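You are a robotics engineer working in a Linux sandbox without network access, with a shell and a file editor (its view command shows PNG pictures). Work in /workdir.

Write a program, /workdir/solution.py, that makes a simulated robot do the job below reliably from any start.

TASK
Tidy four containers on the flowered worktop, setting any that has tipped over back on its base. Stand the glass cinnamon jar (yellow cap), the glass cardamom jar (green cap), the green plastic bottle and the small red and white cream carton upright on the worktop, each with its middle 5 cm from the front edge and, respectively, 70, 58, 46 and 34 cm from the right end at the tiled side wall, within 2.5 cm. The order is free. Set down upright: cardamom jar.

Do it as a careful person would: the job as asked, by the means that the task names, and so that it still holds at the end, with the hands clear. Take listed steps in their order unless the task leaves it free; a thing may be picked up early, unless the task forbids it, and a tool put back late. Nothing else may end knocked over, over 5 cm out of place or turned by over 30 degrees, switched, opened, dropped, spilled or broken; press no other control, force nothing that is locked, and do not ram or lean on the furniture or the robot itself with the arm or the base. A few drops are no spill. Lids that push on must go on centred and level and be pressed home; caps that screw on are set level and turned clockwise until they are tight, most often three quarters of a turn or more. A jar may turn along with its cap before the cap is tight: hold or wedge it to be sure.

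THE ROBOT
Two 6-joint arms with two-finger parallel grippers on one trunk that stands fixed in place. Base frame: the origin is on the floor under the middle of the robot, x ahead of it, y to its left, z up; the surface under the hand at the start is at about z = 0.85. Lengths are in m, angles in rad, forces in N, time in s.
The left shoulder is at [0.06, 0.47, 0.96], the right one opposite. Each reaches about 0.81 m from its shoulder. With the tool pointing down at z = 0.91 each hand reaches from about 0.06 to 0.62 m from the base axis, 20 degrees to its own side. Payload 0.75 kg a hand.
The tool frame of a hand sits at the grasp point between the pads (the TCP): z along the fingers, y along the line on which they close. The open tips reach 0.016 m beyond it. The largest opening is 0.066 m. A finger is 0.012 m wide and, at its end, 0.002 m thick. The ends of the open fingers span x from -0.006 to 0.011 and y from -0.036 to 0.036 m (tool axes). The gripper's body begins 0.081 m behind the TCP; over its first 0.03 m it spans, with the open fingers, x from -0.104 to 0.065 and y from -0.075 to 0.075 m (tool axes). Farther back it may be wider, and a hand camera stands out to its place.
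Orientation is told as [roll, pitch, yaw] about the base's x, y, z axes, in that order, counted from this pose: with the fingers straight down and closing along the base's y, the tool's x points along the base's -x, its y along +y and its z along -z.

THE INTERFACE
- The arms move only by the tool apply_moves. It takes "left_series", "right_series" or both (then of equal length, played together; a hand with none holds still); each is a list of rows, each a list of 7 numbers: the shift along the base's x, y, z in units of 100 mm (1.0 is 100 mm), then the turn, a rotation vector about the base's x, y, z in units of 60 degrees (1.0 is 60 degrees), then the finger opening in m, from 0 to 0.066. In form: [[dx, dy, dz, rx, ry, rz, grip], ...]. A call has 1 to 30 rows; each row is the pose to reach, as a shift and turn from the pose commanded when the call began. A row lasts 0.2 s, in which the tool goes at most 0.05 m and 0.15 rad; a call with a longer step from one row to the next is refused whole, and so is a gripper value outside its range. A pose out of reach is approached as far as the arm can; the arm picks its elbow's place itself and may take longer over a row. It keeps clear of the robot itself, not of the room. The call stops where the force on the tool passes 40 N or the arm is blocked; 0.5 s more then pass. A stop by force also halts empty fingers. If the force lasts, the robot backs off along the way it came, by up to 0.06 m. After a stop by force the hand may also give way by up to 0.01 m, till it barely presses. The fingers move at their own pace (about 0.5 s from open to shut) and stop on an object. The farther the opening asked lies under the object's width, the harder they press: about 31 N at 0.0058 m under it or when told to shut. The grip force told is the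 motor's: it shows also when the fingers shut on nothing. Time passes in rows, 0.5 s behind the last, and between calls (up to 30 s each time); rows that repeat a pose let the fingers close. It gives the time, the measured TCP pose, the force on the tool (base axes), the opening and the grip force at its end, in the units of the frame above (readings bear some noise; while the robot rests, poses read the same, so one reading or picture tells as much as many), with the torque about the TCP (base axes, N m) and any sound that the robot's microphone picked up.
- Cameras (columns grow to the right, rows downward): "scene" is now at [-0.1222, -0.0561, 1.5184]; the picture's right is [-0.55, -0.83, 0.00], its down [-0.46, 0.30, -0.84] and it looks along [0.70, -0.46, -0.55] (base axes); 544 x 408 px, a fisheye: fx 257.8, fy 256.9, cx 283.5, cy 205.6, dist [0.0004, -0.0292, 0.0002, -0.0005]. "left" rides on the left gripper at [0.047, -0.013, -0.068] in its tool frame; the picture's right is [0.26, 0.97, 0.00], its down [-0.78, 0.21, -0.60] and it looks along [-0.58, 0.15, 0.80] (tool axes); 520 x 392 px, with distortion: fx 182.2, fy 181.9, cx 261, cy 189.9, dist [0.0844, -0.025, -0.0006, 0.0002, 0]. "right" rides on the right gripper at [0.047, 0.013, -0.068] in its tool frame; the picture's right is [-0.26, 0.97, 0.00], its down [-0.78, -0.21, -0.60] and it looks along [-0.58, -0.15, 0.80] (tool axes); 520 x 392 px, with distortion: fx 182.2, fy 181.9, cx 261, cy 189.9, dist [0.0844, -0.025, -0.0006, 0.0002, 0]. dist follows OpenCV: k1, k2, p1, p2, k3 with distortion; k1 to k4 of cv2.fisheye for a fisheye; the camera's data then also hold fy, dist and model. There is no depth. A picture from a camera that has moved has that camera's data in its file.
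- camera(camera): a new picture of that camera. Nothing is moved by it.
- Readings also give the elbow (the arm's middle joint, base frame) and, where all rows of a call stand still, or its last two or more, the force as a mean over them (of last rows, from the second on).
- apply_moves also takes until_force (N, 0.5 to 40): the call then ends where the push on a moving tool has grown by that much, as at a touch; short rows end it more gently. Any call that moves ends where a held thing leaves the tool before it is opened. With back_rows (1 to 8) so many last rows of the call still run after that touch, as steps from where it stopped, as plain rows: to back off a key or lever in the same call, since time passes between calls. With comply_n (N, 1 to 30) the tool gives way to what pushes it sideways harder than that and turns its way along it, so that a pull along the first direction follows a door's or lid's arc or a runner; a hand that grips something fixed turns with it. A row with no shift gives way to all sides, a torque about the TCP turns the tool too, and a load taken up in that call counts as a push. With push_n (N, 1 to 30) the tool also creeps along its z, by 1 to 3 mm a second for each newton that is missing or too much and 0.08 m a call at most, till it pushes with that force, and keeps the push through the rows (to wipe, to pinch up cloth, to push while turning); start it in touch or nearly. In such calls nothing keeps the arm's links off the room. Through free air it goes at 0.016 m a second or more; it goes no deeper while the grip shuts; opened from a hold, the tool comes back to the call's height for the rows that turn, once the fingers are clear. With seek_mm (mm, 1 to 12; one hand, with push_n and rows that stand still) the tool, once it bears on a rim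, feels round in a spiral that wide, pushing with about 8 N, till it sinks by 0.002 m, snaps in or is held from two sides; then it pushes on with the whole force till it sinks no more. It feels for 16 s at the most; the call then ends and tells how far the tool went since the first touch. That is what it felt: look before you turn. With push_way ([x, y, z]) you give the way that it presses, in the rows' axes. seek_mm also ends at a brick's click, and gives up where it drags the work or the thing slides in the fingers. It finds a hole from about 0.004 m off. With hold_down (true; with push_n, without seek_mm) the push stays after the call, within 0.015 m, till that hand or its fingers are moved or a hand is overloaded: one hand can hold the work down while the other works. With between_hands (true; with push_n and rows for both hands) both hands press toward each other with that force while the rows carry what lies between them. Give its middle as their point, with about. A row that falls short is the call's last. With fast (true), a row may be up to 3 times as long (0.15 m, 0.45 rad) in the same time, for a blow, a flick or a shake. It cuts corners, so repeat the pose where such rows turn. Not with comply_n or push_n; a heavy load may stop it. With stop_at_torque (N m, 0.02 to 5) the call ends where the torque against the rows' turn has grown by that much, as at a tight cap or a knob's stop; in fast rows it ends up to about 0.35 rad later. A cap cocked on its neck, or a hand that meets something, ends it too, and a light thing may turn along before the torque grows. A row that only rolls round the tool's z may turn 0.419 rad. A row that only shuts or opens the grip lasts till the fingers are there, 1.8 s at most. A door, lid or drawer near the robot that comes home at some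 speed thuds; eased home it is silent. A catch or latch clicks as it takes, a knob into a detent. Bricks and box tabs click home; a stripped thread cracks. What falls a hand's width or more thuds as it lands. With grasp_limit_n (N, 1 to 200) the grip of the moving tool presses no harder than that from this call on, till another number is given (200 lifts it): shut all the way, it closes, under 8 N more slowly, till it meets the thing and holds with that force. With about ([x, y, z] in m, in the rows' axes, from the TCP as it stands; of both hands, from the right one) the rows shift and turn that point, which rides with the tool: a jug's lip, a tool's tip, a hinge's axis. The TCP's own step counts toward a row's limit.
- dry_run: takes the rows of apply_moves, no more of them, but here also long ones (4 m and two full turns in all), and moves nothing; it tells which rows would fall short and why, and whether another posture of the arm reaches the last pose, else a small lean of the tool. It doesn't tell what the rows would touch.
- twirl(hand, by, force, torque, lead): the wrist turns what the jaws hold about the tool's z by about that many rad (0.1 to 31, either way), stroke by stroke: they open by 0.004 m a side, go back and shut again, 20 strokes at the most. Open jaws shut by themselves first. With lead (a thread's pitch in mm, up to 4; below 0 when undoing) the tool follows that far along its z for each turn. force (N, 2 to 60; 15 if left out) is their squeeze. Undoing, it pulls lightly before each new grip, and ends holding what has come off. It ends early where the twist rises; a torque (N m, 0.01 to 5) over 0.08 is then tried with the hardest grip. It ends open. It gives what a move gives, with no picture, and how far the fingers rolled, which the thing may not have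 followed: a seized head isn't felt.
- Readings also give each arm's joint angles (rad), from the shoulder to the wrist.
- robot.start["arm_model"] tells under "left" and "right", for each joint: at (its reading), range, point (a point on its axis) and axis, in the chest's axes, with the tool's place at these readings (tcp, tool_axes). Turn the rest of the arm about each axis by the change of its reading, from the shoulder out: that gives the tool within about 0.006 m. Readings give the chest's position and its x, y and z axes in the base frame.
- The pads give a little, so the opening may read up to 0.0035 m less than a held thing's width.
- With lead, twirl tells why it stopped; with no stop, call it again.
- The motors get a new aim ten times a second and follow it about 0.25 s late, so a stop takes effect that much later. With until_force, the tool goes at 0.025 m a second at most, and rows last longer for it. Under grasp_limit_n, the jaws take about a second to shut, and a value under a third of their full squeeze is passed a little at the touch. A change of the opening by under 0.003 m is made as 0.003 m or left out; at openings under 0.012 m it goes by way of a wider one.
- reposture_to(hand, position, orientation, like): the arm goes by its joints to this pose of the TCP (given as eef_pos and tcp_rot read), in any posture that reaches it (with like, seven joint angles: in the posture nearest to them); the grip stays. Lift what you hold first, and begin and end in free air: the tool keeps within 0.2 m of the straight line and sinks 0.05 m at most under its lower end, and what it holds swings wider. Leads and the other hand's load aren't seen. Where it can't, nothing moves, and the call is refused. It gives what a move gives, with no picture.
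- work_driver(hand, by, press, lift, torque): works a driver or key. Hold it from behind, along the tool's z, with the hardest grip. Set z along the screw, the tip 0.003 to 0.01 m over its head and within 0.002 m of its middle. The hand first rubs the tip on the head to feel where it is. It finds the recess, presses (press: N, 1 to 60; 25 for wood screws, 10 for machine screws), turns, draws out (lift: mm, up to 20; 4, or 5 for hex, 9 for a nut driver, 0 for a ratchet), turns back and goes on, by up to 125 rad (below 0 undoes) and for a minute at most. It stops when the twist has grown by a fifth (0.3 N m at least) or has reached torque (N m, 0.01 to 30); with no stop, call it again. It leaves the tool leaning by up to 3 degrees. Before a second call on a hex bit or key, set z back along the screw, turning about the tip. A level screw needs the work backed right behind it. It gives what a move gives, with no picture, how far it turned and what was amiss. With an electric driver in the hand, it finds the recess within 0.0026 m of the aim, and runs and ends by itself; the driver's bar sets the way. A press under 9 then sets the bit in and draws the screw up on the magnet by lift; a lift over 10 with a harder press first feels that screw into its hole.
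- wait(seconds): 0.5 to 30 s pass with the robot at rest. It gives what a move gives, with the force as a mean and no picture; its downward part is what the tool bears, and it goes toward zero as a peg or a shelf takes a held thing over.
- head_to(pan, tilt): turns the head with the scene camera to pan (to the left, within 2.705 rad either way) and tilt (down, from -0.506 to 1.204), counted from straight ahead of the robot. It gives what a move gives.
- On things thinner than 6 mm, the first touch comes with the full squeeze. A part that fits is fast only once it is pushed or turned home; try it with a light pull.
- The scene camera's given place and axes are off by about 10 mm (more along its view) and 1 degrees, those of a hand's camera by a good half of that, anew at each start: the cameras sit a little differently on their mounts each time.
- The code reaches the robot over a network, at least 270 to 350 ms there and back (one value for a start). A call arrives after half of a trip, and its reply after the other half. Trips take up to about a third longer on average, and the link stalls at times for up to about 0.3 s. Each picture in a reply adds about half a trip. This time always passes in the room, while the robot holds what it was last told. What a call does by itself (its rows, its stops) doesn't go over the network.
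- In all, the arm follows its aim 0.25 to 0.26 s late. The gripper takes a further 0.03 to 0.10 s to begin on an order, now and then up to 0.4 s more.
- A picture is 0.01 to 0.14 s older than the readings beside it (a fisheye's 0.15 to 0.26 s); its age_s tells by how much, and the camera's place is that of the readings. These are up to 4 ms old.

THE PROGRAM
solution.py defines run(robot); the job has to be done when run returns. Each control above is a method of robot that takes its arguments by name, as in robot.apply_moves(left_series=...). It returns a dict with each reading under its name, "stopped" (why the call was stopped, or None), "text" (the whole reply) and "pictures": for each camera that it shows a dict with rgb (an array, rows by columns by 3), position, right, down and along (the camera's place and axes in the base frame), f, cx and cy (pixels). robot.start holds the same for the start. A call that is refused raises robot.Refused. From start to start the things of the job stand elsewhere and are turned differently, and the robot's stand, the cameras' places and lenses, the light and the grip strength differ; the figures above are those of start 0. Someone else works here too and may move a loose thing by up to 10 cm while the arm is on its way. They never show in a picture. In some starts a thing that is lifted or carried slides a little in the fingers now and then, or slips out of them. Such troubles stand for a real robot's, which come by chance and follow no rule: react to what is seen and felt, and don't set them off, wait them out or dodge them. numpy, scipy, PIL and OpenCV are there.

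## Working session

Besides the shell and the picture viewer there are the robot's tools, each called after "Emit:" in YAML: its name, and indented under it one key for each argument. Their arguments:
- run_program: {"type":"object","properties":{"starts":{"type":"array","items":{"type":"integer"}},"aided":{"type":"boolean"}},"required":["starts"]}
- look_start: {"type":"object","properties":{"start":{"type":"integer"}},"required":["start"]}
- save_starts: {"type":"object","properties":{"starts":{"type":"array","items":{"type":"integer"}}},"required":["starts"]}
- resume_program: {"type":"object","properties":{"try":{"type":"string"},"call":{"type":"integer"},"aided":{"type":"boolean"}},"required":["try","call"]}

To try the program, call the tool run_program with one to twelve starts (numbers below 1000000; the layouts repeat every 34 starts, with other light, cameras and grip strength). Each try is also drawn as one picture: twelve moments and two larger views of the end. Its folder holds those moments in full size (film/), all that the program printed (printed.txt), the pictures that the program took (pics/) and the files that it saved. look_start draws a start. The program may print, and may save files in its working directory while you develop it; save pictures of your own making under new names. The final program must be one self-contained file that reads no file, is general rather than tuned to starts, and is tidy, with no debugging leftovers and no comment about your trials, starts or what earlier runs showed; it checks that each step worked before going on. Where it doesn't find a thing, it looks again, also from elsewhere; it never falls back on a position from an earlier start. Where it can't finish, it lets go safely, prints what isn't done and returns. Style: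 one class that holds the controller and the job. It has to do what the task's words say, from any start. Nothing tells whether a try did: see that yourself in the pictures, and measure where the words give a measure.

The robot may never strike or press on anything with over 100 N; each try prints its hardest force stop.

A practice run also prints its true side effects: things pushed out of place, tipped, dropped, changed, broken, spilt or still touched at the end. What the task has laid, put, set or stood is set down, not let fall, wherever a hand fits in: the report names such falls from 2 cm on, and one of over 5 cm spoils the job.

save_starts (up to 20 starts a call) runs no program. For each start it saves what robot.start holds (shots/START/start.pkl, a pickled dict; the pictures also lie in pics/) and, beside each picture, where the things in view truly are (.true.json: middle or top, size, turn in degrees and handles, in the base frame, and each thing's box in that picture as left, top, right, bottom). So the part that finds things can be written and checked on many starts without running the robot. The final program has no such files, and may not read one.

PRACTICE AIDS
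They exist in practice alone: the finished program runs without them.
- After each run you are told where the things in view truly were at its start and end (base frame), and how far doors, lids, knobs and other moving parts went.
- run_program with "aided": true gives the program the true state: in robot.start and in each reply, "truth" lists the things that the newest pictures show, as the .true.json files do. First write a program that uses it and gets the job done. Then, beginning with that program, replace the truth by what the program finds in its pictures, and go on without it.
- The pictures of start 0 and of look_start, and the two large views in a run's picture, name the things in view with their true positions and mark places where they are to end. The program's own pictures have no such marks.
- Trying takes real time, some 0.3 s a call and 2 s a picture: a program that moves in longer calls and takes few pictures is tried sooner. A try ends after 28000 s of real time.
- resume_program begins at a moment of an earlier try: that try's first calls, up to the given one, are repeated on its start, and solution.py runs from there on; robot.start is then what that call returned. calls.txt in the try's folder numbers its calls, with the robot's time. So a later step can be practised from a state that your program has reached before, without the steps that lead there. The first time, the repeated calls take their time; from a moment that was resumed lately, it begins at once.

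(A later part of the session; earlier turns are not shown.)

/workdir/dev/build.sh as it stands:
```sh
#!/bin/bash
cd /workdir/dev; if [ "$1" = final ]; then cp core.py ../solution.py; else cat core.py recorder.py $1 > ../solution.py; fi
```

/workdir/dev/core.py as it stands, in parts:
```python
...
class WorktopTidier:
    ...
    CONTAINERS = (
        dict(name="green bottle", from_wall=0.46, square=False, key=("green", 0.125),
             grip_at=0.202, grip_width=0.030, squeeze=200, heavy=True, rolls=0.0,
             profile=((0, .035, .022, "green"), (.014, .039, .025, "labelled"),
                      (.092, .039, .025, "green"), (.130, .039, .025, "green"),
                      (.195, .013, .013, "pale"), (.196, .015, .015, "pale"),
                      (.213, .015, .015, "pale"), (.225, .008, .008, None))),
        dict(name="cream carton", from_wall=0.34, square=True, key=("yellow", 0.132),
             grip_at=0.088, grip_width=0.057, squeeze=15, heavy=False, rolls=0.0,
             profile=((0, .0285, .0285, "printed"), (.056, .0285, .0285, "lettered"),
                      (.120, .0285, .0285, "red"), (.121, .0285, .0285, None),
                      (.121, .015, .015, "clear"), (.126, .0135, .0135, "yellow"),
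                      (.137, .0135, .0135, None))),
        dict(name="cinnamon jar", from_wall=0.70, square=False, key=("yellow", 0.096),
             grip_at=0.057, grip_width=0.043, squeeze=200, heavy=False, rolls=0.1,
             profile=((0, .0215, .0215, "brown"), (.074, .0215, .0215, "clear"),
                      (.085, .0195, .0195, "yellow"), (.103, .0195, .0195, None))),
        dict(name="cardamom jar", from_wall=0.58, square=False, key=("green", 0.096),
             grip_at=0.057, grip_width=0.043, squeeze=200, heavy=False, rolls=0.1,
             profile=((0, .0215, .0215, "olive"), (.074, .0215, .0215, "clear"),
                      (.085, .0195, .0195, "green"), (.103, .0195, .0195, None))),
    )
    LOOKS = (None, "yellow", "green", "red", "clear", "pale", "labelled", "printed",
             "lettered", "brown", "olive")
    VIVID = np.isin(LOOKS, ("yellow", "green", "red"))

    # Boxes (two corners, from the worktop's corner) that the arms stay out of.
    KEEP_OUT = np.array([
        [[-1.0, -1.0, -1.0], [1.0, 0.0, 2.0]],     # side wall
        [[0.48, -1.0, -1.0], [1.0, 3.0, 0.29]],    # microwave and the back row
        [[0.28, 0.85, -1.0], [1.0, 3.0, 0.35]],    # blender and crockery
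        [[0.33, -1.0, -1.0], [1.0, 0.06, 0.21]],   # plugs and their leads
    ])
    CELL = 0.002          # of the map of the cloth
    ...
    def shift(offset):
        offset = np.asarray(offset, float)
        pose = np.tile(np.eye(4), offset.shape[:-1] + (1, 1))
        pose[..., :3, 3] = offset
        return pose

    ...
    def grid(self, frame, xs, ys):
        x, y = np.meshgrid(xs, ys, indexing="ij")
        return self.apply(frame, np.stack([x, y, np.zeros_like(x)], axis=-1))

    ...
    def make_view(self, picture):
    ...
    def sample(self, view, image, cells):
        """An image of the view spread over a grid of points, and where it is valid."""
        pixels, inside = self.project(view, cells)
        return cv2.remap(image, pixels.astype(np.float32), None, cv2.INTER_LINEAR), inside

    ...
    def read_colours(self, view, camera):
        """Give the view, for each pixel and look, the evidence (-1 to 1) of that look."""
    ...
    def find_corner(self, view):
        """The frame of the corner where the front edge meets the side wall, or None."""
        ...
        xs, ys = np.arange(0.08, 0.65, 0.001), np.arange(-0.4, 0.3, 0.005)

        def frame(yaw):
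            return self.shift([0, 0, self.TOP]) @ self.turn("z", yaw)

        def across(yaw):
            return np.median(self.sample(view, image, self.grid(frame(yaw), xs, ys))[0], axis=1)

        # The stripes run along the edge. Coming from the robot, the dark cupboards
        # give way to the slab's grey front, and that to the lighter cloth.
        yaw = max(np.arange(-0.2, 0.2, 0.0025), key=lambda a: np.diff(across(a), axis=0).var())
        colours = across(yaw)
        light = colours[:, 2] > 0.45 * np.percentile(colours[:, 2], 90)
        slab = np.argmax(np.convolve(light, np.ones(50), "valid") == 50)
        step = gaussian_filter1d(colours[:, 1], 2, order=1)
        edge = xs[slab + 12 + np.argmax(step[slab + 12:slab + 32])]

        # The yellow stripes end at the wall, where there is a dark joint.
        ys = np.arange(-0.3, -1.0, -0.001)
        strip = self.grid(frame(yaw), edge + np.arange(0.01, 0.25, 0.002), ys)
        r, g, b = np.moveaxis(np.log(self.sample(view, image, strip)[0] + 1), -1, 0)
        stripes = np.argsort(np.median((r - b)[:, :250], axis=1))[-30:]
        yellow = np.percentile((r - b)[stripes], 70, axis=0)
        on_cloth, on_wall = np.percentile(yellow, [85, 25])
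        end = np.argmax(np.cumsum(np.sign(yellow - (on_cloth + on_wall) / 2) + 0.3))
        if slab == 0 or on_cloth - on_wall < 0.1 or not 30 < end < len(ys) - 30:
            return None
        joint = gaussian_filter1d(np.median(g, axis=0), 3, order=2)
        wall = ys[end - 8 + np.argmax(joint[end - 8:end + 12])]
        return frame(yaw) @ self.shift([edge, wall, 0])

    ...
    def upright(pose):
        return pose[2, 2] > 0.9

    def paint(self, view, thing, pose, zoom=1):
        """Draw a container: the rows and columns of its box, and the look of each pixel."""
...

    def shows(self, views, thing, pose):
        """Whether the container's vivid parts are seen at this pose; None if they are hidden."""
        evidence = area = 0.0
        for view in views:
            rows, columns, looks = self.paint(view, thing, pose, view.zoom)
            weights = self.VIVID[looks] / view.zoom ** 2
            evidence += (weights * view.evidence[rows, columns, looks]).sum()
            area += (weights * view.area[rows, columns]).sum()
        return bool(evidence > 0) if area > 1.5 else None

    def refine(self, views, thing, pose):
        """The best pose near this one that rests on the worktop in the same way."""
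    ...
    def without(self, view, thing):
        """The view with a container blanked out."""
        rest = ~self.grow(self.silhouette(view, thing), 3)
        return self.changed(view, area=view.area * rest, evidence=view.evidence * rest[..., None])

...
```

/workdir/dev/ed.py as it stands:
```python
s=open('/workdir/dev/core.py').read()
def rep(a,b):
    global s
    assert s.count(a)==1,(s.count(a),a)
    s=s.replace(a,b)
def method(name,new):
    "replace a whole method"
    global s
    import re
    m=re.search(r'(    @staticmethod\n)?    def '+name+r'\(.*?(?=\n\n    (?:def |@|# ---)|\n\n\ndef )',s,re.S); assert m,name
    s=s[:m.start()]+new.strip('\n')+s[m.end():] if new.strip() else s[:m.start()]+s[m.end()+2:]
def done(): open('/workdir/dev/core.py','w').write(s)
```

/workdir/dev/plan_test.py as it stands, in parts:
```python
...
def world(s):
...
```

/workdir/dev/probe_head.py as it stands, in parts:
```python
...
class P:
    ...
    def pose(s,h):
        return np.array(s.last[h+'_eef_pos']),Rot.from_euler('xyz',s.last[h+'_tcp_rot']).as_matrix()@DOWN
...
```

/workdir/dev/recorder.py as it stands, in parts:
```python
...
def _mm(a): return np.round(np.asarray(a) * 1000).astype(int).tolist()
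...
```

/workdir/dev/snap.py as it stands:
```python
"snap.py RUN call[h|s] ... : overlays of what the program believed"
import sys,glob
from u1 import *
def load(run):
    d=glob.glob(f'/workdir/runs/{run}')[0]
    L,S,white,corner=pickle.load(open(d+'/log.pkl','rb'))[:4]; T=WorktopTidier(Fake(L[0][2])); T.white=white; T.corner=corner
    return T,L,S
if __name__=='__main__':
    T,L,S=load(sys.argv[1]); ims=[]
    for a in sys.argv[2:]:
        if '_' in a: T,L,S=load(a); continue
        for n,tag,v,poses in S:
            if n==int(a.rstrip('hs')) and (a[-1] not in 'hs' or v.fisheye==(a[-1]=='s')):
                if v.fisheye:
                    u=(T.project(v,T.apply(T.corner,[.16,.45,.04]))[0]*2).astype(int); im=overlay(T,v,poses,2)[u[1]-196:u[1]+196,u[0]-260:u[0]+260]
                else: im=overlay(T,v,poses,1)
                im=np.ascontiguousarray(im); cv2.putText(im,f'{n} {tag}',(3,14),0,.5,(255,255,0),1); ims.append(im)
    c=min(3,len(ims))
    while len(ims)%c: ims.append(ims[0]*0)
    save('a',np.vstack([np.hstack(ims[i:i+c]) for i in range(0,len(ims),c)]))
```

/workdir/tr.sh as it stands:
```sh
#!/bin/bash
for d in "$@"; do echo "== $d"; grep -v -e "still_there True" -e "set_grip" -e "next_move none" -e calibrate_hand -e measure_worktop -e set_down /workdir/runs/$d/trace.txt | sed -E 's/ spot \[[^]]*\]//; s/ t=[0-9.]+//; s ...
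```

```bash
cd /workdir/dev; python3 - <<'E'
from ed import *
rep('''    VIVID = np.isin(LOOKS, ("yellow", "green", "red"))
''','''    # The share of a vivid look that has to be seen for its container to count as present.
    VIVID = np.array([dict(yellow=0.3, green=0.35, printed=0.17).get(look, 0) for look in LOOKS])
''')
method('shows','''
    def shows(self, views, thing, pose):
        """Whether the container's vivid parts are seen at this pose; None if they are hidden."""
        seen = needed = 0.0
        for view in views:
            rows, columns, looks = self.paint(view, thing, pose, view.zoom)
            shares = self.VIVID[looks]
            seen += view.evidence[rows, columns, looks][shares > 0].clip(0).sum() / view.zoom ** 2
            needed += (shares * view.area[rows, columns]).sum() / view.zoom ** 2
        return bool(seen > needed) if needed > 0.5 else None
''')
rep('''        # The stripes run along the edge. Coming from the robot, the dark cupboards
        # give way to the slab's grey front, and that to the lighter cloth.
''','''        # The stripes run along the edge. Coming from the robot, the brown cupboards and
        # the slab's grey front are alike in red, and the cloth is much lighter.
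''')
rep('''        colours = across(yaw)
        light = colours[:, 2] > 0.45 * np.percentile(colours[:, 2], 90)
        slab = np.argmax(np.convolve(light, np.ones(50), "valid") == 50)
        step = gaussian_filter1d(colours[:, 1], 2, order=1)
        edge = xs[slab + 12 + np.argmax(step[slab + 12:slab + 32])]
''','''        red, green, _ = across(yaw).T
        light = np.convolve(green > 0.65 * np.percentile(green, 90), np.ones(40), "valid")
        begin = np.argmax(light == 40)
        edge = xs[np.argmax(gaussian_filter1d(red, 2, order=1)
                            * (abs(xs - xs[begin] - 0.01) < 0.025))]
''')
rep('if slab == 0 or','if begin == 0 or')
done()
E
cat > e4.py <<'E'
from plan_test import *
from plan_test import _mm
H=pickle.load(open('heads.pkl','rb'))
for s,(st,P,mount,looks) in H.items():
    T=world(s%34); out=[]
    for k in (4,2,3):
        v=T.make_view(P[k]['pictures']['scene']); v.pose=v.pose@mount; c=T.find_corner(v); out.append(None if c is None else _mm((c-T.corner)[:2,3]))
    v=T.make_view(P[4]['pictures']['scene']); v.pose=v.pose@mount
    xs=np.arange(.08,.65,.001); m=np.median(T.sample(v,v.rgb.astype('f')+5,T.grid(T.shift([0,0,.85]),xs,np.arange(-.4,.3,.005)))[0],axis=1); d=xs-T.corner[0,3]
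    g=m[:,1]/np.percentile(m[:,1],90); r=gaussian_filter1d(m[:,0],2,order=1)
    print(s,out,'before %.2f slab %.2f cloth %.2f'%(g[d<-.025].max(),g[(d>-.025)&(d<-.005)].max(),g[(d>.006)&(d<.05)].min()),'step %.1f other %.1f'%(r[abs(d)<.004].max(),r[(abs(d)>.007)&(abs(d)<.04)].max()))
E
python3 e4.py; cat > e5.py <<'E'
from snap import *
R={}
for d in sorted(glob.glob('../runs/0*/log.pkl')):
    run=d.split('/')[2]
    if run<sys.argv[1]: continue
    T,L,S=load(run); prev=None
    for n,tag,v,poses in S:
        if tag=='held': continue
        side='scene' if v.fisheye else next(k['camera'] for nm,k,o in L[n::-1] if nm=='camera' and k['camera']!='scene')
        v=T.read_colours(v,side)
        for th,p in zip(T.things,poses):
            if p is None: continue
            r,c,l=T.paint(v,th,p,v.zoom); sh=T.VIVID[l]; need=(sh*v.area[r,c]).sum()/v.zoom**2
            if need>.5: R.setdefault((th.name,tag,v.fisheye,T.upright(p)),[]).append((round(float(v.evidence[r,c,l][sh>0].clip(0).sum()/v.zoom**2/need),2),run[1:3]+'_'+run[9:],n))
            th.pose=p; v=T.without(v,th)
for k in sorted(R):
    a=sorted(R[k]); print(k[0][:5],k[1],'sh'[1-k[2]],'LU'[int(k[3])],len(a),'med',a[len(a)//2][0],'p10',a[len(a)//10][0],a[:2])
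E
python3 e5.py 008
```

```text
11 [[1, 1], [0, 1], [-1, 1]] before 0.46 slab 0.62 cloth 0.88 step 4.7 other 0.8
20 [[2, 1], [2, 0], [0, 1]] before 0.48 slab 0.65 cloth 0.91 step 6.4 other 1.6
34 [[1, 2], [1, 3], [-1, 3]] before 0.48 slab 0.57 cloth 0.92 step 6.3 other 0.6
68 [[1, 2], [0, 2], [-2, 2]] before 0.42 slab 0.48 cloth 0.87 step 8.8 other 0.9
102 [[0, 3], [3, 2], [0, 3]] before 0.45 slab 0.53 cloth 0.89 step 6.1 other 0.6
103 [[1, 1], [0, 1], [0, 2]] before 0.46 slab 0.57 cloth 0.96 step 7.3 other 0.6
104 [[-1, 2], [1, 2], [-1, 3]] before 0.47 slab 0.48 cloth 0.88 step 6.8 other 0.6
106 [[3, 2], [2, 2], [0, 2]] before 0.53 slab 0.56 cloth 0.96 step 8.8 other 0.5
107 [[1, 2], [2, 2], [0, 2]] before 0.45 slab 0.58 cloth 0.94 step 6.1 other 1.0
108 [[-1, 2], [0, 1], [-2, 2]] before 0.58 slab 0.67 cloth 0.92 step 4.8 other 1.2
112 [[-1, 2], [0, 2], [-3, 2]] before 0.51 slab 0.68 cloth 0.92 step 5.8 other 2.1
124 [[1, 1], [3, 0], [1, 1]] before 0.45 slab 0.50 cloth 0.90 step 8.9 other 1.2
1 [[-1, 2], [-2, 2], [-2, 3]] before 0.37 slab 0.47 cloth 0.88 step 8.5 other 0.9
10 [[0, 2], [1, 2], [0, 2]] before 0.49 slab 0.67 cloth 0.92 step 5.3 other 1.4
14 [[-1, 1], [0, 2], [-1, 2]] before 0.55 slab 0.70 cloth 0.94 step 5.8 other 1.1
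6 [[1, 1], [0, 1], [0, 2]] before 0.45 slab 0.60 cloth 0.88 step 5.8 other 1.2
carda look h L 118 med 1.84 p10 1.58 [(1.42, '10_14', 27), (1.49, '09_104', 40)]
carda look h U 56 med 2.29 p10 1.5 [(0.79, '10_6', 126), (1.02, '10_6', 126)]
carda near h L 45 med 2.38 p10 2.28 [(1.76, '10_10', 94), (1.77, '10_10', 90)]
carda near h U 18 med 2.36 p10 1.19 [(1.08, '10_6', 146), (1.19, '10_14', 172)]
carda near s L 50 med 2.04 p10 1.63 [(1.53, '08_68', 46), (1.54, '08_68', 50)]
carda near s U 91 med 2.22 p10 2.15 [(2.08, '08_68', 149), (2.09, '08_68', 198)]
carda survey s L 42 med 2.04 p10 1.89 [(1.51, '08_68', 41), (1.55, '08_68', 85)]
carda survey s U 69 med 2.23 p10 2.14 [(2.09, '08_68', 189), (2.1, '08_68', 140)]
cinna look h L 96 med 2.4 p10 2.18 [(1.8, '09_108', 40), (1.82, '10_10', 40)]
cinna look h U 57 med 2.91 p10 2.81 [(2.25, '10_14', 153), (2.63, '09_112', 130)]
cinna near h L 46 med 2.94 p10 2.75 [(2.67, '08_20', 46), (2.7, '08_68', 91)]
cinna near h U 8 med 3.26 p10 1.47 [(1.47, '10_14', 172), (2.26, '10_1', 119)]
cinna near s L 12 med 2.93 p10 2.57 [(2.49, '08_20', 46), (2.57, '10_34', 71)]
cinna near s U 131 med 2.75 p10 2.57 [(2.31, '10_1', 295), (2.37, '10_1', 289)]
cinna survey s L 23 med 2.53 p10 2.46 [(2.33, '08_68', 41), (2.44, '09_106', 41)]
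cinna survey s U 88 med 2.79 p10 2.58 [(2.52, '08_20', 134), (2.52, '08_20', 160)]
cream look h L 41 med 3.09 p10 1.3 [(0.88, '10_102', 27), (0.92, '09_102', 27)]
cream look h U 83 med 2.23 p10 1.3 [(0.42, '08_20', 133), (0.47, '09_106', 40)]
cream near h L 27 med 2.59 p10 0.68 [(0.17, '10_34', 127), (0.48, '10_102', 142)]
cream near h U 57 med 2.8 p10 0.81 [(0.03, '09_106', 73), (0.08, '08_20', 72)]
cream near s L 46 med 3.32 p10 2.53 [(1.85, '08_68', 198), (1.97, '08_34', 137)]
cream near s U 125 med 2.65 p10 1.08 [(0.69, '09_106', 131), (0.73, '09_106', 106)]
cream survey s L 25 med 3.21 p10 2.89 [(2.24, '10_34', 201), (2.72, '08_68', 189)]
cream survey s U 80 med 2.68 p10 1.06 [(0.76, '09_106', 41), (0.77, '09_106', 68)]
green look h L 148 med 2.46 p10 2.24 [(1.46, '10_14', 166), (1.71, '08_68', 40)]
green look h U 17 med 2.44 p10 2.25 [(2.19, '10_34', 218), (2.25, '10_34', 244)]
green near h L 102 med 2.5 p10 2.07 [(0.4, '08_20', 104), (0.49, '10_1', 152)]
green near h U 6 med 2.47 p10 1.88 [(1.88, '10_34', 206), (2.04, '10_1', 289)]
green near s L 139 med 2.46 p10 2.34 [(0.43, '10_1', 152), (0.49, '08_20', 104)]
green near s U 35 med 2.23 p10 2.17 [(2.11, '08_68', 194), (2.11, '08_68', 198)]
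green survey s L 72 med 2.43 p10 2.32 [(2.24, '08_68', 41), (2.24, '08_68', 85)]
green survey s U 39 med 2.22 p10 2.16 [(2.11, '08_68', 189), (2.12, '08_68', 214)]
```

```bash
cd /workdir/dev; python3 - <<'E'
from ed import *
rep('''    VIVID = np.array([dict(yellow=0.3, green=0.35, printed=0.17).get(look, 0) for look in LOOKS])
''','''    VIVID = np.array([dict(yellow=0.3, green=0.3, printed=0.15, red=0.05).get(look, 0)
                      for look in LOOKS])
''')
rep('green > 0.65 *','green > 0.73 *')
done()
E
python3 e4.py | cut -d b -f1 | tr '\n' ' '; python3 e5.py 008 | grep cream; cd ..; ./tr.sh 010_start6 010_start10 010_start14 | grep -v "survey green .*| cream" | cut -c1-150
```

```text
11 [[1, 1], [0, 1], [-1, 1]]  20 [[2, 1], [2, 0], [0, 1]]  34 [[1, 2], [1, 3], [-1, 3]]  68 [[1, 2], [0, 2], [-2, 2]]  102 [[0, 3], [3, 2], [0, 3]]  103 [[1, 1], [0, 1], [0, 2]]  104 [[-1, 2], [1, 2], [-1, 3]]  106 [[3, 2], [2, 2], [0, 2]]  107 [[1, 2], [2, 2], [0, 2]]  108 [[-1, 2], [0, 1], [-2, 2]]  112 [[-1, 2], [0, 2], [-3, 2]]  124 [[1, 1], [3, 0], [1, 1]]  1 [[-1, 2], [-2, 2], [-2, 3]]  10 [[0, 2], [1, 2], [0, 2]]  14 [[-1, 1], [0, 2], [-1, 2]]  6 [[1, 1], [0, 1], [0, 2]]  cream look h L 41 med 3.46 p10 1.78 [(0.96, '10_102', 27), (1.06, '09_102', 27)]
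cream look h U 83 med 3.74 p10 2.34 [(1.1, '09_106', 40), (1.27, '08_20', 133)]
cream near h L 26 med 3.93 p10 0.86 [(0.77, '08_34', 75), (0.77, '10_34', 123)]
cream near h U 55 med 6.28 p10 1.33 [(0.07, '09_106', 73), (0.1, '09_112', 154)]
cream near s L 44 med 4.44 p10 3.91 [(2.42, '10_34', 206), (2.78, '10_102', 108)]
cream near s U 126 med 3.99 p10 2.5 [(1.85, '09_106', 131), (1.89, '09_106', 127)]
cream survey s L 25 med 4.12 p10 3.91 [(2.49, '10_34', 201), (3.23, '08_68', 189)]
cream survey s U 80 med 3.83 p10 2.63 [(2.06, '09_106', 41), (2.12, '09_106', 68)]
== 010_start6
[40] >> cinnamon jar left cost 0.57  lean 45 
[57] check_hold cinnamon [319,81,905] y-59 t1 (err [0,-4,0] y76 t1) e26 e6 at [0,3,63] lean 46 w 0.041 
[67] survey cinnamon [323,84,900] y30 t0 (err [2,0,0] y-16 t0) e7 
[67] >> cardamom jar right cost 0.67  lean 45 
[86] check_hold cardamom [321,-37,909] y-135 t1 (err [-3,4,4] y39 t1) e40 e5 at [0,1,64] lean 46 w 0.0412 
[97] survey cardamom [324,-41,900] y31 t0 (err [1,0,0] y26 t0) e6 
[97] >> green bottle right cost 0.79  lean 45 
[110] STAGE drop at 9 tilt 39
[111] check_hold lost 
[111] carry FAILED 
[140] survey green [353,-197,875] y-118 t90 (err [1,1,0] y-0 t90) e19 cpu 9
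[140] >> green bottle right cost 0.61  lean 45 
[157] check_hold green [314,-149,965] y-134 t8 (err [0,1,0] y3 t10) e144 e29 at [0,1,209] lean 37 w 0.03 
[161] check_hold green [320,-156,980] y-134 t1 (err [-1,1,0] y3 t2) e190 e24 at [0,0,208] lean 37 w 0.03 
[170] survey green [318,-157,962] y42 t0 (err [2,0,0] y-1 t0) e22 
[170] >> cream carton right cost 0.17  lean 0 
[185] check_hold cream [318,-278,924] y39 t1 (err [-2,5,-3] y0 t1) e82 e4 at [0,2,95] lean 1 w 0.0534 
[196] survey cream [325,-282,916] y45 t0 (err [1,-1,0] y6 t0) e10 
[196] end t 451.1 cpu 44
== 010_start10
[41] >> cinnamon jar left cost 0.58  lean 45 
[53] STAGE drop at 12 tilt 31
[54] check_hold lost 
[54] carry FAILED 
[84] survey cinnamon [329,158,872] y-84 t90 (err [-1,0,0] y-2 t90) e9 cpu 10
[84] >> cinnamon jar left cost 0.73  lean 45 
[101] check_hold cinnamon [317,81,904] y-67 t2 (err [-2,-2,1] y20 t1) e58 e6 at [0,4,61] lean 46 w 0.0414 cpu 2
[113] survey cinnamon [325,83,900] y-1 t0 (err [2,0,0] y85 t0) e6 
[113] >> cardamom jar right cost 1.15  lean 45 
[130] check_hold cardamom [320,-40,908] y-121 t0 (err [-1,0,-2] y32 t1) e106 e6 at [-1,3,58] lean 45 w 0.041 
[140] survey cardamom [321,-38,900] y0 t0 (err [0,1,0] y-27 t0) e6 
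[140] STAGE lay
[140] >> green bottle right cost 1.00 LAY lean 90 cpu 3
[156] check_hold green [457,-191,881] y-108 t89 (err [-2,5,1] y1 t87) e97 e0 at [1,8,204] lean 89 w 0.0295 
[168] survey green [458,-194,875] y-109 t90 (err [1,2,0] y0 t90) e15 
[168] >> green bottle right cost 1.45  lean 45 
[185] check_hold green [335,-169,966] y-109 t13 (err [0,1,2] y5 t11) e153 e19 at [2,3,215] lean 57 w 0.0298 
[189] check_hold green [317,-162,966] y-124 t2 (err [1,1,1] y5 t2) e125 e25 at [2,3,215] lean 57 w 0.0298 
[200] survey green [316,-157,962] y-133 t0 (err [1,1,-1] y-3 t0) e23 
[200] >> cream carton right cost 0.41  lean 0 
[216] check_hold cream [318,-280,924] y3 t1 (err [-1,-2,-3] y-0 t1) e119 e5 at [1,-1,94] lean 1 w 0.0538 cpu 2
[225] survey cream [322,-276,916] y0 t0 (err [-1,1,0] y-3 t0) e8 
[225] end t 512.9 cpu 54
== 010_start14
[41] >> cinnamon jar left cost 0.84  lean 45 
[57] check_hold cinnamon [316,33,902] y-45 t1 (err [-1,1,-2] y75 t1) e105 e6 at [1,4,60] lean 46 w 0.0409 
[69] survey cinnamon [319,31,900] y-44 t0 (err [0,0,0] y75 t0) e7 
[69] STAGE lay
[69] >> cardamom jar right cost 0.24 LAY lean 90 
[85] check_hold cardamom [399,-120,875] y-57 t92 (err [4,2,-4] y1 t89) e36 e2 at [-1,7,60] lean 93 w 0.0406 
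[96] survey cardamom [392,-121,871] y-55 t90 (err [0,3,-1] y3 t90) e4 
[96] >> cardamom jar right cost 1.07  lean 65 
[113] check_hold cardamom [315,-88,909] y-132 t1 (err [-2,3,1] y44 t2) e13 e7 at [0,2,59] lean 66 w 0.0409 
[125] survey cardamom [320,-92,900] y-133 t0 (err [-1,0,0] y44 t0) e6 
[125] >> green bottle right cost 0.87  lean 45 
[137] STAGE drop at 11 tilt 26
[138] check_hold lost 
[138] carry FAILED 
[167] survey green [315,-210,875] y-127 t90 (err [-1,0,0] y0 t90) e22 cpu 10
[167] >> green bottle right cost 1.25  lean 45 
[183] check_hold green [313,-205,966] y-142 t5 (err [-1,0,0] y-2 t6) e154 e28 at [0,2,206] lean 40 w 0.03 
[193] survey green [317,-209,962] y36 t0 (err [-1,0,1] y-4 t0) e22 
[193] >> cream carton right cost 0.17  lean 0 
[208] check_hold cream [321,-330,925] y67 t1 (err [3,-1,-2] y-0 t1) e114 e8 at [0,-1,93] lean 1 w 0.0535 
[218] survey cream [316,-326,916] y63 t0 (err [-1,0,0] y-4 t0) e10 
[218] end t 495.8 cpu 47
```

```bash
cd /workdir/dev; python3 - <<'E'
from ed import *
rep('grip_at=0.088','grip_at=0.080')
done()
E
./build.sh stage.py; cp core.py core_v3.py; awk 'length>100 {print FILENAME": "FNR": "length}' core.py
```

```text
core.py: 485: 104
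core.py: 527: 105
core.py: 614: 101
```

Emit:
run_program:
  starts: [34,136,37,45,54,61,56,67]
  aided: true

```text
start 34: the program ran to its end; ended at 551 s after 236 calls; force stops 0; side effects: none; picture: runs/011_start34/film.png
truly, at the start (base frame, m): spice jar middle [0.361, 0.102, 0.872], turned -90.0 degrees; front worktop top [0.345, 0.3, 0.85], turned -90.0 degrees; cardamom jar middle [0.36, -0.052, 0.872], turned -90.0 degrees; washing-up liquid middle [0.366, -0.183, 0.875], turned -97.0 degrees; single cream carton middle [0.351, -0.282, 0.878], turned -118.0 degrees; lid middle [0.294, -0.253, 0.877], turned -118.0 degrees; lid middle [0.317, 0.102, 0.872], turned -90.0 degrees; lid middle [0.315, -0.052, 0.872], turned -90.0 degrees; pitted date middle [0.44, 0.13, 0.858], turned 0.0 degrees; pitted date middle [0.44, -0.04, 0.858], turned 0.0 degrees; pitted date middle [0.521, -0.24, 0.858], turned 4.0 degrees; blender cord middle [0.598, -0.232, 0.863]; blender speed dial middle [0.517, 0.271, 0.89], turned to 0.0 degrees (shut 0.0, open 100.0); blender jar middle [0.587, 0.32, 1.068], turned -90.0 degrees; microwave power dial middle [0.723, -0.301, 1.034], turned to 180.0 degrees (shut 0.0, open 180.0); blender lid middle [0.588, 0.319, 1.17], turned -90.0 degrees
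truly, at the end (base frame, m): spice jar middle [0.269, 0.08, 0.9], turned -106.0 degrees; front worktop top [0.345, 0.3, 0.85], turned -90.0 degrees; cardamom jar middle [0.27, -0.039, 0.9], turned -151.0 degrees; washing-up liquid middle [0.269, -0.159, 0.963], turned -131.0 degrees; single cream carton middle [0.271, -0.276, 0.916], turned -165.0 degrees; blender lid middle [0.588, 0.319, 1.17], turned -90.0 degrees; lid shutter middle [0.604, 0.324, 1.181], slid to 0.0 (shut 0.0, open 0.014); lid middle [0.271, -0.276, 0.981], turned -165.0 degrees; blender plug middle [0.58, -0.608, 1.02], turned -180.0 degrees
truly, parts that move: blender speed dial turns from 0 (shut) to 100 (open) degrees: 0 at the start, 0 to 0 on the way, 0 at the end; microwave power dial turns from 0 (shut) to 180 (open) degrees: 180 at the start, 180 to 180 on the way, 180 at the end; lid shutter slides from 0 (shut) to 14 (open) mm: 0 at the start, 0 to 0 on the way, 0 at the end; microwave timer dial turns from 0 (shut) to 300 (open) degrees: 0 at the start, 0 to 0 on the way, 0 at the end; right cupboard door turns from 0 (shut) to 108 (open) degrees: 0 at the start, 0 to 0 on the way, 0 at the end; microwave door turns from 0 (shut) to 100 (open) degrees: 0 at the start, 0 to 0 on the way, 0 at the end
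Done: the green bottle stands 0.1 cm from its place.
Done: the cream carton stands 0.3 cm from its place.
Done: the cinnamon jar stands 0.2 cm from its place.
Done: the cardamom jar stands 0.2 cm from its place.

start 136: the program ran to its end; ended at 557 s after 245 calls; force stops 0; side effects: none; picture: runs/011_start136/film.png
truly, at the start (base frame, m): spice jar middle [0.361, 0.102, 0.872], turned -90.0 degrees; front worktop top [0.345, 0.3, 0.85], turned -90.0 degrees; cardamom jar middle [0.36, -0.052, 0.872], turned -90.0 degrees; washing-up liquid middle [0.366, -0.188, 0.875], turned -88.0 degrees; single cream carton middle [0.35, -0.293, 0.878], turned -132.0 degrees; lid middle [0.302, -0.25, 0.877], turned -132.0 degrees; lid middle [0.317, 0.102, 0.872], turned -90.0 degrees; lid middle [0.315, -0.052, 0.872], turned -90.0 degrees; pitted date middle [0.44, -0.04, 0.858], turned 0.0 degrees; pitted date middle [0.44, 0.13, 0.858], turned 0.0 degrees; pitted date middle [0.521, -0.24, 0.858], turned 4.0 degrees; blender cord middle [0.598, -0.232, 0.863]; blender speed dial middle [0.517, 0.271, 0.89], turned to 0.0 degrees (shut 0.0, open 100.0); microwave power dial middle [0.723, -0.301, 1.034], turned to 180.0 degrees (shut 0.0, open 180.0); microwave timer dial middle [0.723, -0.301, 0.942], turned to 0.0 degrees (shut 0.0, open 300.0); blender jar middle [0.587, 0.32, 1.068], turned -90.0 degrees
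truly, at the end (base frame, m): spice jar middle [0.27, 0.081, 0.9], turned 56.0 degrees; front worktop top [0.345, 0.3, 0.85], turned -90.0 degrees; cardamom jar middle [0.269, -0.038, 0.9], turned -150.0 degrees; washing-up liquid middle [0.268, -0.158, 0.963], turned -128.0 degrees; single cream carton middle [0.276, -0.278, 0.916], turned -173.0 degrees; blender lid middle [0.588, 0.319, 1.17], turned -90.0 degrees; lid shutter middle [0.604, 0.324, 1.181], slid to 0.0 (shut 0.0, open 0.014); lid middle [0.276, -0.278, 0.981], turned -173.0 degrees; blender plug middle [0.58, -0.608, 1.02], turned -180.0 degrees; blender jar middle [0.587, 0.32, 1.068], turned -90.0 degrees
truly, parts that move: blender speed dial turns from 0 (shut) to 100 (open) degrees: 0 at the start, 0 to 0 on the way, 0 at the end; microwave power dial turns from 0 (shut) to 180 (open) degrees: 180 at the start, 180 to 180 on the way, 180 at the end; microwave timer dial turns from 0 (shut) to 300 (open) degrees: 0 at the start, 0 to 0 on the way, 0 at the end; lid shutter slides from 0 (shut) to 14 (open) mm: 0 at the start, 0 to 0 on the way, 0 at the end; right cupboard door turns from 0 (shut) to 108 (open) degrees: 0 at the start, 0 to 0 on the way, 0 at the end; microwave door turns from 0 (shut) to 100 (open) degrees: 0 at the start, 0 to 0 on the way, 0 at the end
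Done: the green bottle stands 0.2 cm from its place.
Done: the cream carton stands 0.4 cm from its place.
Done: the cinnamon jar stands 0.1 cm from its place.
Done: the cardamom jar stands 0.2 cm from its place.

start 37: the program ran to its end; ended at 591 s after 255 calls; force stops 0; side effects: none; picture: runs/011_start37/film.png
truly, at the start (base frame, m): spice jar middle [0.361, 0.052, 0.872], turned -90.0 degrees; front worktop top [0.345, 0.25, 0.85], turned -90.0 degrees; cardamom jar middle [0.36, -0.102, 0.872], turned -90.0 degrees; washing-up liquid middle [0.378, -0.291, 0.875], turned -90.0 degrees; single cream carton middle [0.435, -0.488, 0.916], turned 91.0 degrees; lid middle [0.435, -0.488, 0.981], turned 91.0 degrees; plastic milk jug middle [0.561, 0.555, 0.925], turned 120.0 degrees; blender lid middle [0.588, 0.269, 1.17], turned -90.0 degrees; blender jar middle [0.587, 0.27, 1.068], turned -90.0 degrees; lid shutter middle [0.604, 0.274, 1.181], slid to 0.0 (shut 0.0, open 0.014); pitted date middle [0.521, -0.29, 0.858], turned 0.0 degrees; tall glass middle [0.54, 0.68, 0.918], turned -90.0 degrees; blender base middle [0.588, 0.269, 0.919], turned -90.0 degrees; blender speed dial middle [0.517, 0.221, 0.89], turned to 0.0 degrees (shut 0.0, open 100.0); lid middle [0.315, -0.102, 0.872], turned -90.0 degrees; blender cord middle [0.598, -0.282, 0.863]
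truly, at the end (base frame, m): spice jar middle [0.272, 0.035, 0.9], turned -135.0 degrees; front worktop top [0.345, 0.25, 0.85], turned -90.0 degrees; cardamom jar middle [0.274, -0.093, 0.9], turned -137.0 degrees; washing-up liquid middle [0.271, -0.207, 0.963], turned -157.0 degrees; single cream carton middle [0.271, -0.325, 0.916], turned 91.0 degrees; lid middle [0.271, -0.325, 0.981], turned 91.0 degrees; blender lid middle [0.588, 0.269, 1.17], turned -90.0 degrees; lid shutter middle [0.604, 0.274, 1.181], slid to 0.0 (shut 0.0, open 0.014); blender plug middle [0.58, -0.658, 1.02], turned -180.0 degrees
truly, parts that move: lid shutter slides from 0 (shut) to 14 (open) mm: 0 at the start, 0 to 0 on the way, 0 at the end; blender speed dial turns from 0 (shut) to 100 (open) degrees: 0 at the start, 0 to 0 on the way, 0 at the end; microwave power dial turns from 0 (shut) to 180 (open) degrees: 180 at the start, 180 to 180 on the way, 180 at the end; microwave timer dial turns from 0 (shut) to 300 (open) degrees: 0 at the start, 0 to 0 on the way, 0 at the end; microwave door turns from 0 (shut) to 100 (open) degrees: 0 at the start, 0 to 0 on the way, 0 at the end; right cupboard door turns from 0 (shut) to 108 (open) degrees: 0 at the start, 0 to 0 on the way, 0 at the end; narrow cupboard door turns from 0 (shut) to 108 (open) degrees: 0 at the start, 0 to 0 on the way, 0 at the end
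Done: the green bottle stands 0.2 cm from its place.
Done: the cream carton stands 0.5 cm from its place.
Done: the cinnamon jar stands 0.4 cm from its place.
Done: the cardamom jar stands 0.6 cm from its place.

start 45: the program ran to its end; ended at 594 s after 260 calls; force stops 0; side effects: none; picture: runs/011_start45/film.png
truly, at the start (base frame, m): spice jar middle [0.411, 0.052, 0.872], turned -90.0 degrees; front worktop top [0.395, 0.25, 0.85], turned -90.0 degrees; cardamom jar middle [0.41, -0.102, 0.872], turned -90.0 degrees; washing-up liquid middle [0.428, -0.291, 0.875], turned -90.0 degrees; single cream carton middle [0.496, -0.396, 0.916], turned 113.0 degrees; lid middle [0.367, 0.052, 0.872], turned -90.0 degrees; lid middle [0.365, -0.102, 0.872], turned -90.0 degrees; lid middle [0.496, -0.396, 0.981], turned 113.0 degrees; pitted date middle [0.49, 0.08, 0.858], turned 0.0 degrees; pitted date middle [0.49, -0.09, 0.858], turned 0.0 degrees; pitted date middle [0.571, -0.29, 0.858], turned 0.0 degrees; blender speed dial middle [0.567, 0.221, 0.89], turned to 0.0 degrees (shut 0.0, open 100.0); blender cord middle [0.648, -0.282, 0.863]; blender jar middle [0.637, 0.27, 1.068], turned -90.0 degrees; blender lid middle [0.638, 0.269, 1.17], turned -90.0 degrees
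truly, at the end (base frame, m): spice jar middle [0.325, 0.029, 0.9], turned -119.0 degrees; front worktop top [0.395, 0.25, 0.85], turned -90.0 degrees; cardamom jar middle [0.32, -0.09, 0.9], turned -164.0 degrees; washing-up liquid middle [0.317, -0.206, 0.963], turned -139.0 degrees; single cream carton middle [0.321, -0.328, 0.916], turned 113.0 degrees; lid middle [0.321, -0.328, 0.981], turned 113.0 degrees; blender lid middle [0.638, 0.269, 1.17], turned -90.0 degrees; lid shutter middle [0.654, 0.274, 1.181], slid to 0.0 (shut 0.0, open 0.014)
truly, parts that move: blender speed dial turns from 0 (shut) to 100 (open) degrees: 0 at the start, 0 to 0 on the way, 0 at the end; lid shutter slides from 0 (shut) to 14 (open) mm: 0 at the start, 0 to 0 on the way, 0 at the end; microwave power dial turns from 0 (shut) to 180 (open) degrees: 180 at the start, 180 to 180 on the way, 180 at the end; microwave timer dial turns from 0 (shut) to 300 (open) degrees: 0 at the start, 0 to 0 on the way, 0 at the end; right cupboard door turns from 0 (shut) to 108 (open) degrees: 0 at the start, 0 to 0 on the way, 0 at the end; microwave door turns from 0 (shut) to 100 (open) degrees: 0 at the start, 0 to 0 on the way, 0 at the end; narrow cupboard door turns from 0 (shut) to 108 (open) degrees: 0 at the start, 0 to 0 on the way, 0 at the end
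Done: the green bottle stands 0.4 cm from its place.
Done: the cream carton stands 0.3 cm from its place.
Done: the cinnamon jar stands 0.6 cm from its place.
Done: the cardamom jar stands 0.2 cm from its place.

start 54: the program ran to its end; ended at 670 s after 294 calls; force stops 0; side effects: none; picture: runs/011_start54/film.png
truly, at the start (base frame, m): spice jar middle [0.411, 0.102, 0.872], turned -90.0 degrees; front worktop top [0.395, 0.3, 0.85], turned -90.0 degrees; cardamom jar middle [0.41, -0.052, 0.872], turned -90.0 degrees; washing-up liquid middle [0.421, -0.234, 0.875], turned -83.0 degrees; single cream carton middle [0.481, -0.306, 0.916], turned 118.0 degrees; lid middle [0.481, -0.306, 0.981], turned 118.0 degrees; lid middle [0.365, -0.052, 0.872], turned -90.0 degrees; lid middle [0.367, 0.102, 0.872], turned -90.0 degrees; pitted date middle [0.49, -0.04, 0.858], turned 0.0 degrees; pitted date middle [0.572, -0.24, 0.858], turned 0.0 degrees; pitted date middle [0.49, 0.13, 0.858], turned 0.0 degrees; blender cord middle [0.648, -0.232, 0.863]; microwave power dial middle [0.773, -0.301, 1.034], turned to 180.0 degrees (shut 0.0, open 180.0)
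truly, at the end (base frame, m): spice jar middle [0.32, 0.085, 0.9], turned 56.0 degrees; front worktop top [0.395, 0.3, 0.85], turned -90.0 degrees; cardamom jar middle [0.322, -0.038, 0.9], turned -166.0 degrees; washing-up liquid middle [0.321, -0.156, 0.963], turned -123.0 degrees; single cream carton middle [0.323, -0.274, 0.916], turned 118.0 degrees; lid middle [0.323, -0.274, 0.981], turned 118.0 degrees; blender lid middle [0.638, 0.319, 1.17], turned -90.0 degrees; lid shutter middle [0.654, 0.324, 1.181], slid to 0.0 (shut 0.0, open 0.014)
truly, parts that move: microwave power dial turns from 0 (shut) to 180 (open) degrees: 180 at the start, 180 to 180 on the way, 180 at the end; lid shutter slides from 0 (shut) to 14 (open) mm: 0 at the start, 0 to 0 on the way, 0 at the end; microwave timer dial turns from 0 (shut) to 300 (open) degrees: 0 at the start, 0 to 0 on the way, 0 at the end; blender speed dial turns from 0 (shut) to 100 (open) degrees: 0 at the start, 0 to 0 on the way, 0 at the end; right cupboard door turns from 0 (shut) to 108 (open) degrees: 0 at the start, 0 to 0 on the way, 0 at the end; microwave door turns from 0 (shut) to 100 (open) degrees: 0 at the start, 0 to 0 on the way, 0 at the end
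Done: the green bottle stands 0.4 cm from its place.
Done: the cream carton stands 0.7 cm from its place.
Done: the cinnamon jar stands 0.4 cm from its place.
Done: the cardamom jar stands 0.1 cm from its place.

start 61: the program ran to its end; ended at 417 s after 181 calls; force stops 0; side effects: none; picture: runs/011_start61/film.png
truly, at the start (base frame, m): spice jar middle [0.361, 0.102, 0.872], turned -90.0 degrees; front worktop top [0.345, 0.3, 0.85], turned -90.0 degrees; cardamom jar middle [0.36, -0.052, 0.872], turned -90.0 degrees; washing-up liquid middle [0.385, -0.234, 0.875], turned -87.0 degrees; single cream carton middle [0.408, -0.314, 0.916], turned -130.0 degrees; lid middle [0.408, -0.314, 0.981], turned -130.0 degrees; lid middle [0.317, 0.102, 0.872], turned -90.0 degrees; lid middle [0.315, -0.052, 0.872], turned -90.0 degrees; pitted date middle [0.44, -0.04, 0.858], turned 0.0 degrees; pitted date middle [0.44, 0.13, 0.858], turned 0.0 degrees; blender speed dial middle [0.517, 0.271, 0.89], turned to 0.0 degrees (shut 0.0, open 100.0); blender cord middle [0.598, -0.232, 0.863]; blender jar middle [0.587, 0.32, 1.068], turned -90.0 degrees; blender lid middle [0.588, 0.319, 1.17], turned -90.0 degrees; lid shutter middle [0.604, 0.324, 1.181], slid to 0.0 (shut 0.0, open 0.014)
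truly, at the end (base frame, m): spice jar middle [0.269, 0.082, 0.9], turned -148.0 degrees; front worktop top [0.345, 0.3, 0.85], turned -90.0 degrees; cardamom jar middle [0.27, -0.037, 0.9], turned 48.0 degrees; washing-up liquid middle [0.27, -0.155, 0.963], turned -127.0 degrees; single cream carton middle [0.27, -0.278, 0.916], turned -130.0 degrees; blender lid middle [0.588, 0.319, 1.17], turned -90.0 degrees; lid shutter middle [0.604, 0.324, 1.181], slid to 0.0 (shut 0.0, open 0.014); lid middle [0.27, -0.278, 0.981], turned -130.0 degrees; blender plug middle [0.58, -0.608, 1.02], turned -180.0 degrees; blender jar middle [0.587, 0.32, 1.068], turned -90.0 degrees
truly, parts that move: blender speed dial turns from 0 (shut) to 100 (open) degrees: 0 at the start, 0 to 0 on the way, 0 at the end; lid shutter slides from 0 (shut) to 14 (open) mm: 0 at the start, 0 to 0 on the way, 0 at the end; microwave power dial turns from 0 (shut) to 180 (open) degrees: 180 at the start, 180 to 180 on the way, 180 at the end; microwave timer dial turns from 0 (shut) to 300 (open) degrees: 0 at the start, 0 to 0 on the way, 0 at the end; right cupboard door turns from 0 (shut) to 108 (open) degrees: 0 at the start, 0 to 0 on the way, 0 at the end; microwave door turns from 0 (shut) to 100 (open) degrees: 0 at the start, 0 to 0 on the way, 0 at the end; narrow cupboard door turns from 0 (shut) to 108 (open) degrees: 0 at the start, 0 to 0 on the way, 0 at the end
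Done: the green bottle stands 0.4 cm from its place.
Done: the cream carton stands 0.1 cm from its place.
Done: the cinnamon jar stands 0.1 cm from its place.
Done: the cardamom jar stands 0.2 cm from its place.

start 56: the program ran to its end; ended at 418 s after 179 calls; force stops 0; side effects: none; picture: runs/011_start56/film.png
truly, at the start (base frame, m): spice jar middle [0.361, 0.102, 0.872], turned -90.0 degrees; front worktop top [0.345, 0.3, 0.85], turned -90.0 degrees; cardamom jar middle [0.36, -0.052, 0.872], turned -90.0 degrees; washing-up liquid middle [0.38, -0.231, 0.875], turned -92.0 degrees; single cream carton middle [0.444, -0.302, 0.916], turned -98.0 degrees; lid middle [0.444, -0.302, 0.981], turned -98.0 degrees; blender jar middle [0.587, 0.32, 1.068], turned -90.0 degrees; blender lid middle [0.588, 0.319, 1.17], turned -90.0 degrees; plastic milk jug middle [0.561, 0.605, 0.925], turned 120.0 degrees; lid shutter middle [0.604, 0.324, 1.181], slid to 0.0 (shut 0.0, open 0.014); pitted date middle [0.522, -0.239, 0.858], turned 1.0 degrees; lid middle [0.315, -0.052, 0.872], turned -90.0 degrees; blender base middle [0.588, 0.319, 0.919], turned -90.0 degrees; blender speed dial middle [0.517, 0.271, 0.89], turned to 0.0 degrees (shut 0.0, open 100.0); pitted date middle [0.44, -0.04, 0.858], turned 0.0 degrees; blender cord middle [0.598, -0.232, 0.863]
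truly, at the end (base frame, m): spice jar middle [0.274, 0.084, 0.9], turned -149.0 degrees; front worktop top [0.345, 0.3, 0.85], turned -90.0 degrees; cardamom jar middle [0.27, -0.038, 0.9], turned -153.0 degrees; washing-up liquid middle [0.265, -0.158, 0.963], turned -133.0 degrees; single cream carton middle [0.272, -0.277, 0.916], turned -97.0 degrees; blender lid middle [0.588, 0.319, 1.17], turned -90.0 degrees; lid shutter middle [0.604, 0.324, 1.181], slid to 0.0 (shut 0.0, open 0.014); lid middle [0.272, -0.277, 0.981], turned -97.0 degrees; blender plug middle [0.58, -0.608, 1.02], turned -180.0 degrees; blender jar middle [0.587, 0.32, 1.068], turned -90.0 degrees
truly, parts that move: lid shutter slides from 0 (shut) to 14 (open) mm: 0 at the start, 0 to 0 on the way, 0 at the end; blender speed dial turns from 0 (shut) to 100 (open) degrees: 0 at the start, 0 to 0 on the way, 0 at the end; microwave power dial turns from 0 (shut) to 180 (open) degrees: 180 at the start, 180 to 180 on the way, 180 at the end; microwave timer dial turns from 0 (shut) to 300 (open) degrees: 0 at the start, 0 to 0 on the way, 0 at the end; microwave door turns from 0 (shut) to 100 (open) degrees: 0 at the start, 0 to 0 on the way, 0 at the end; right cupboard door turns from 0 (shut) to 108 (open) degrees: 0 at the start, 0 to 0 on the way, 0 at the end; narrow cupboard door turns from 0 (shut) to 108 (open) degrees: 0 at the start, 0 to 0 on the way, 0 at the end
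Done: the green bottle stands 0.5 cm from its place.
Done: the cream carton stands 0.3 cm from its place.
Done: the cinnamon jar stands 0.4 cm from its place.
Done: the cardamom jar stands 0.1 cm from its place.

start 67: the program ran to its end; ended at 410 s after 177 calls; force stops 0; side effects: none; picture: runs/011_start67/film.png
truly, at the start (base frame, m): spice jar middle [0.361, 0.052, 0.872], turned -90.0 degrees; front worktop top [0.345, 0.25, 0.85], turned -90.0 degrees; cardamom jar middle [0.36, -0.102, 0.872], turned -90.0 degrees; washing-up liquid middle [0.378, -0.291, 0.875], turned -90.0 degrees; single cream carton middle [0.441, -0.503, 0.916], turned 106.0 degrees; lid middle [0.441, -0.503, 0.981], turned 106.0 degrees; blender plug middle [0.58, -0.658, 1.02], turned 180.0 degrees; blender lid middle [0.588, 0.268, 1.17], turned -90.0 degrees; plastic milk jug middle [0.561, 0.555, 0.925], turned 120.0 degrees; pitted date middle [0.521, -0.29, 0.858], turned 0.0 degrees; lid shutter middle [0.604, 0.274, 1.181], slid to 0.0 (shut 0.0, open 0.014); blender jar middle [0.588, 0.269, 1.068], turned -90.0 degrees; microwave power dial middle [0.723, -0.351, 1.034], turned to 180.0 degrees (shut 0.0, open 180.0); tall glass middle [0.54, 0.68, 0.918], turned -90.0 degrees; blender cord middle [0.598, -0.282, 0.863]; microwave timer dial middle [0.723, -0.351, 0.942], turned to 0.0 degrees (shut 0.0, open 300.0)
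truly, at the end (base frame, m): spice jar middle [0.271, 0.031, 0.9], turned -134.0 degrees; front worktop top [0.345, 0.25, 0.85], turned -90.0 degrees; cardamom jar middle [0.27, -0.09, 0.9], turned -136.0 degrees; washing-up liquid middle [0.267, -0.209, 0.963], turned -145.0 degrees; single cream carton middle [0.271, -0.327, 0.916], turned 106.0 degrees; lid middle [0.271, -0.327, 0.981], turned 106.0 degrees; blender lid middle [0.588, 0.268, 1.17], turned -90.0 degrees; lid shutter middle [0.604, 0.274, 1.181], slid to 0.0 (shut 0.0, open 0.014)
truly, parts that move: lid shutter slides from 0 (shut) to 14 (open) mm: 0 at the start, 0 to 0 on the way, 0 at the end; microwave power dial turns from 0 (shut) to 180 (open) degrees: 180 at the start, 180 to 180 on the way, 180 at the end; microwave timer dial turns from 0 (shut) to 300 (open) degrees: 0 at the start, 0 to 0 on the way, 0 at the end; blender speed dial turns from 0 (shut) to 100 (open) degrees: 0 at the start, 0 to 0 on the way, 0 at the end; microwave door turns from 0 (shut) to 100 (open) degrees: 0 at the start, 0 to 0 on the way, 0 at the end; right cupboard door turns from 0 (shut) to 108 (open) degrees: 0 at the start, 0 to 0 on the way, 0 at the end; narrow cupboard door turns from 0 (shut) to 108 (open) degrees: 0 at the start, 0 to 0 on the way, 0 at the end
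Done: the green bottle stands 0.3 cm from its place.
Done: the cream carton stands 0.3 cm from its place.
Done: the cinnamon jar stands 0.0 cm from its place.
Done: the cardamom jar stands 0.1 cm from its place.
```

```bash
cd /workdir; for d in runs/011*; do echo "== $d"; grep -E "STAGE|FAILED|!!|NONE|replan|reach|still_there False|ASIDE|None|cost [3-9]" $d/trace.txt | sed -E 's/ spot \[[^]]*\]//; s/ t=[0-9.]+//; s/, /,/g; s/; the commanded.*//' | cut -c1-110; done; sed -n '485p;527p;614p' dev/core.py
```

```text
== runs/011_start136
[41] STAGE lay
[136] still_there False green [368,-188,875] y-88 t90 (err [49,-42,0] y0 t90) e-13 e-20 
[136] pick FAILED 
[191] STAGE lay
== runs/011_start34
[40] STAGE lay
[180] STAGE lay
== runs/011_start37
[80] STAGE drop at 16 tilt 0
[81] carry FAILED 
[142] still_there False green [378,-292,875] y-91 t90 (err [49,81,0] y-7 t90) e-75 e-27 
[142] pick FAILED 
== runs/011_start45
[72] STAGE lay
[129] STAGE lay
[174]   !! apply_moves ['stopped in row 11 (right hand): the held thing left the tool
[176] carry FAILED 
== runs/011_start54
[40] STAGE lay
[109] STAGE drop at 15 tilt 1
[110] carry FAILED 
[181] still_there False green [420,-234,875] y-83 t90 (err [1,-70,0] y1 t90) e-57 e-25 
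[181] pick FAILED 
== runs/011_start56
[93] STAGE lay
== runs/011_start61
[69] STAGE lay
== runs/011_start67
[98] STAGE lay
            return self.project(self.changed(camera, pose=camera.pose @ self.motion(offset)), points)[0]
                pose, agreement = self.align(self.changed(view, pose=pose), usable, guess, sigma, stride)
        return np.arange(low[1], high[1])[:, None] // zoom, np.arange(low[0], high[0]) // zoom, looks
```

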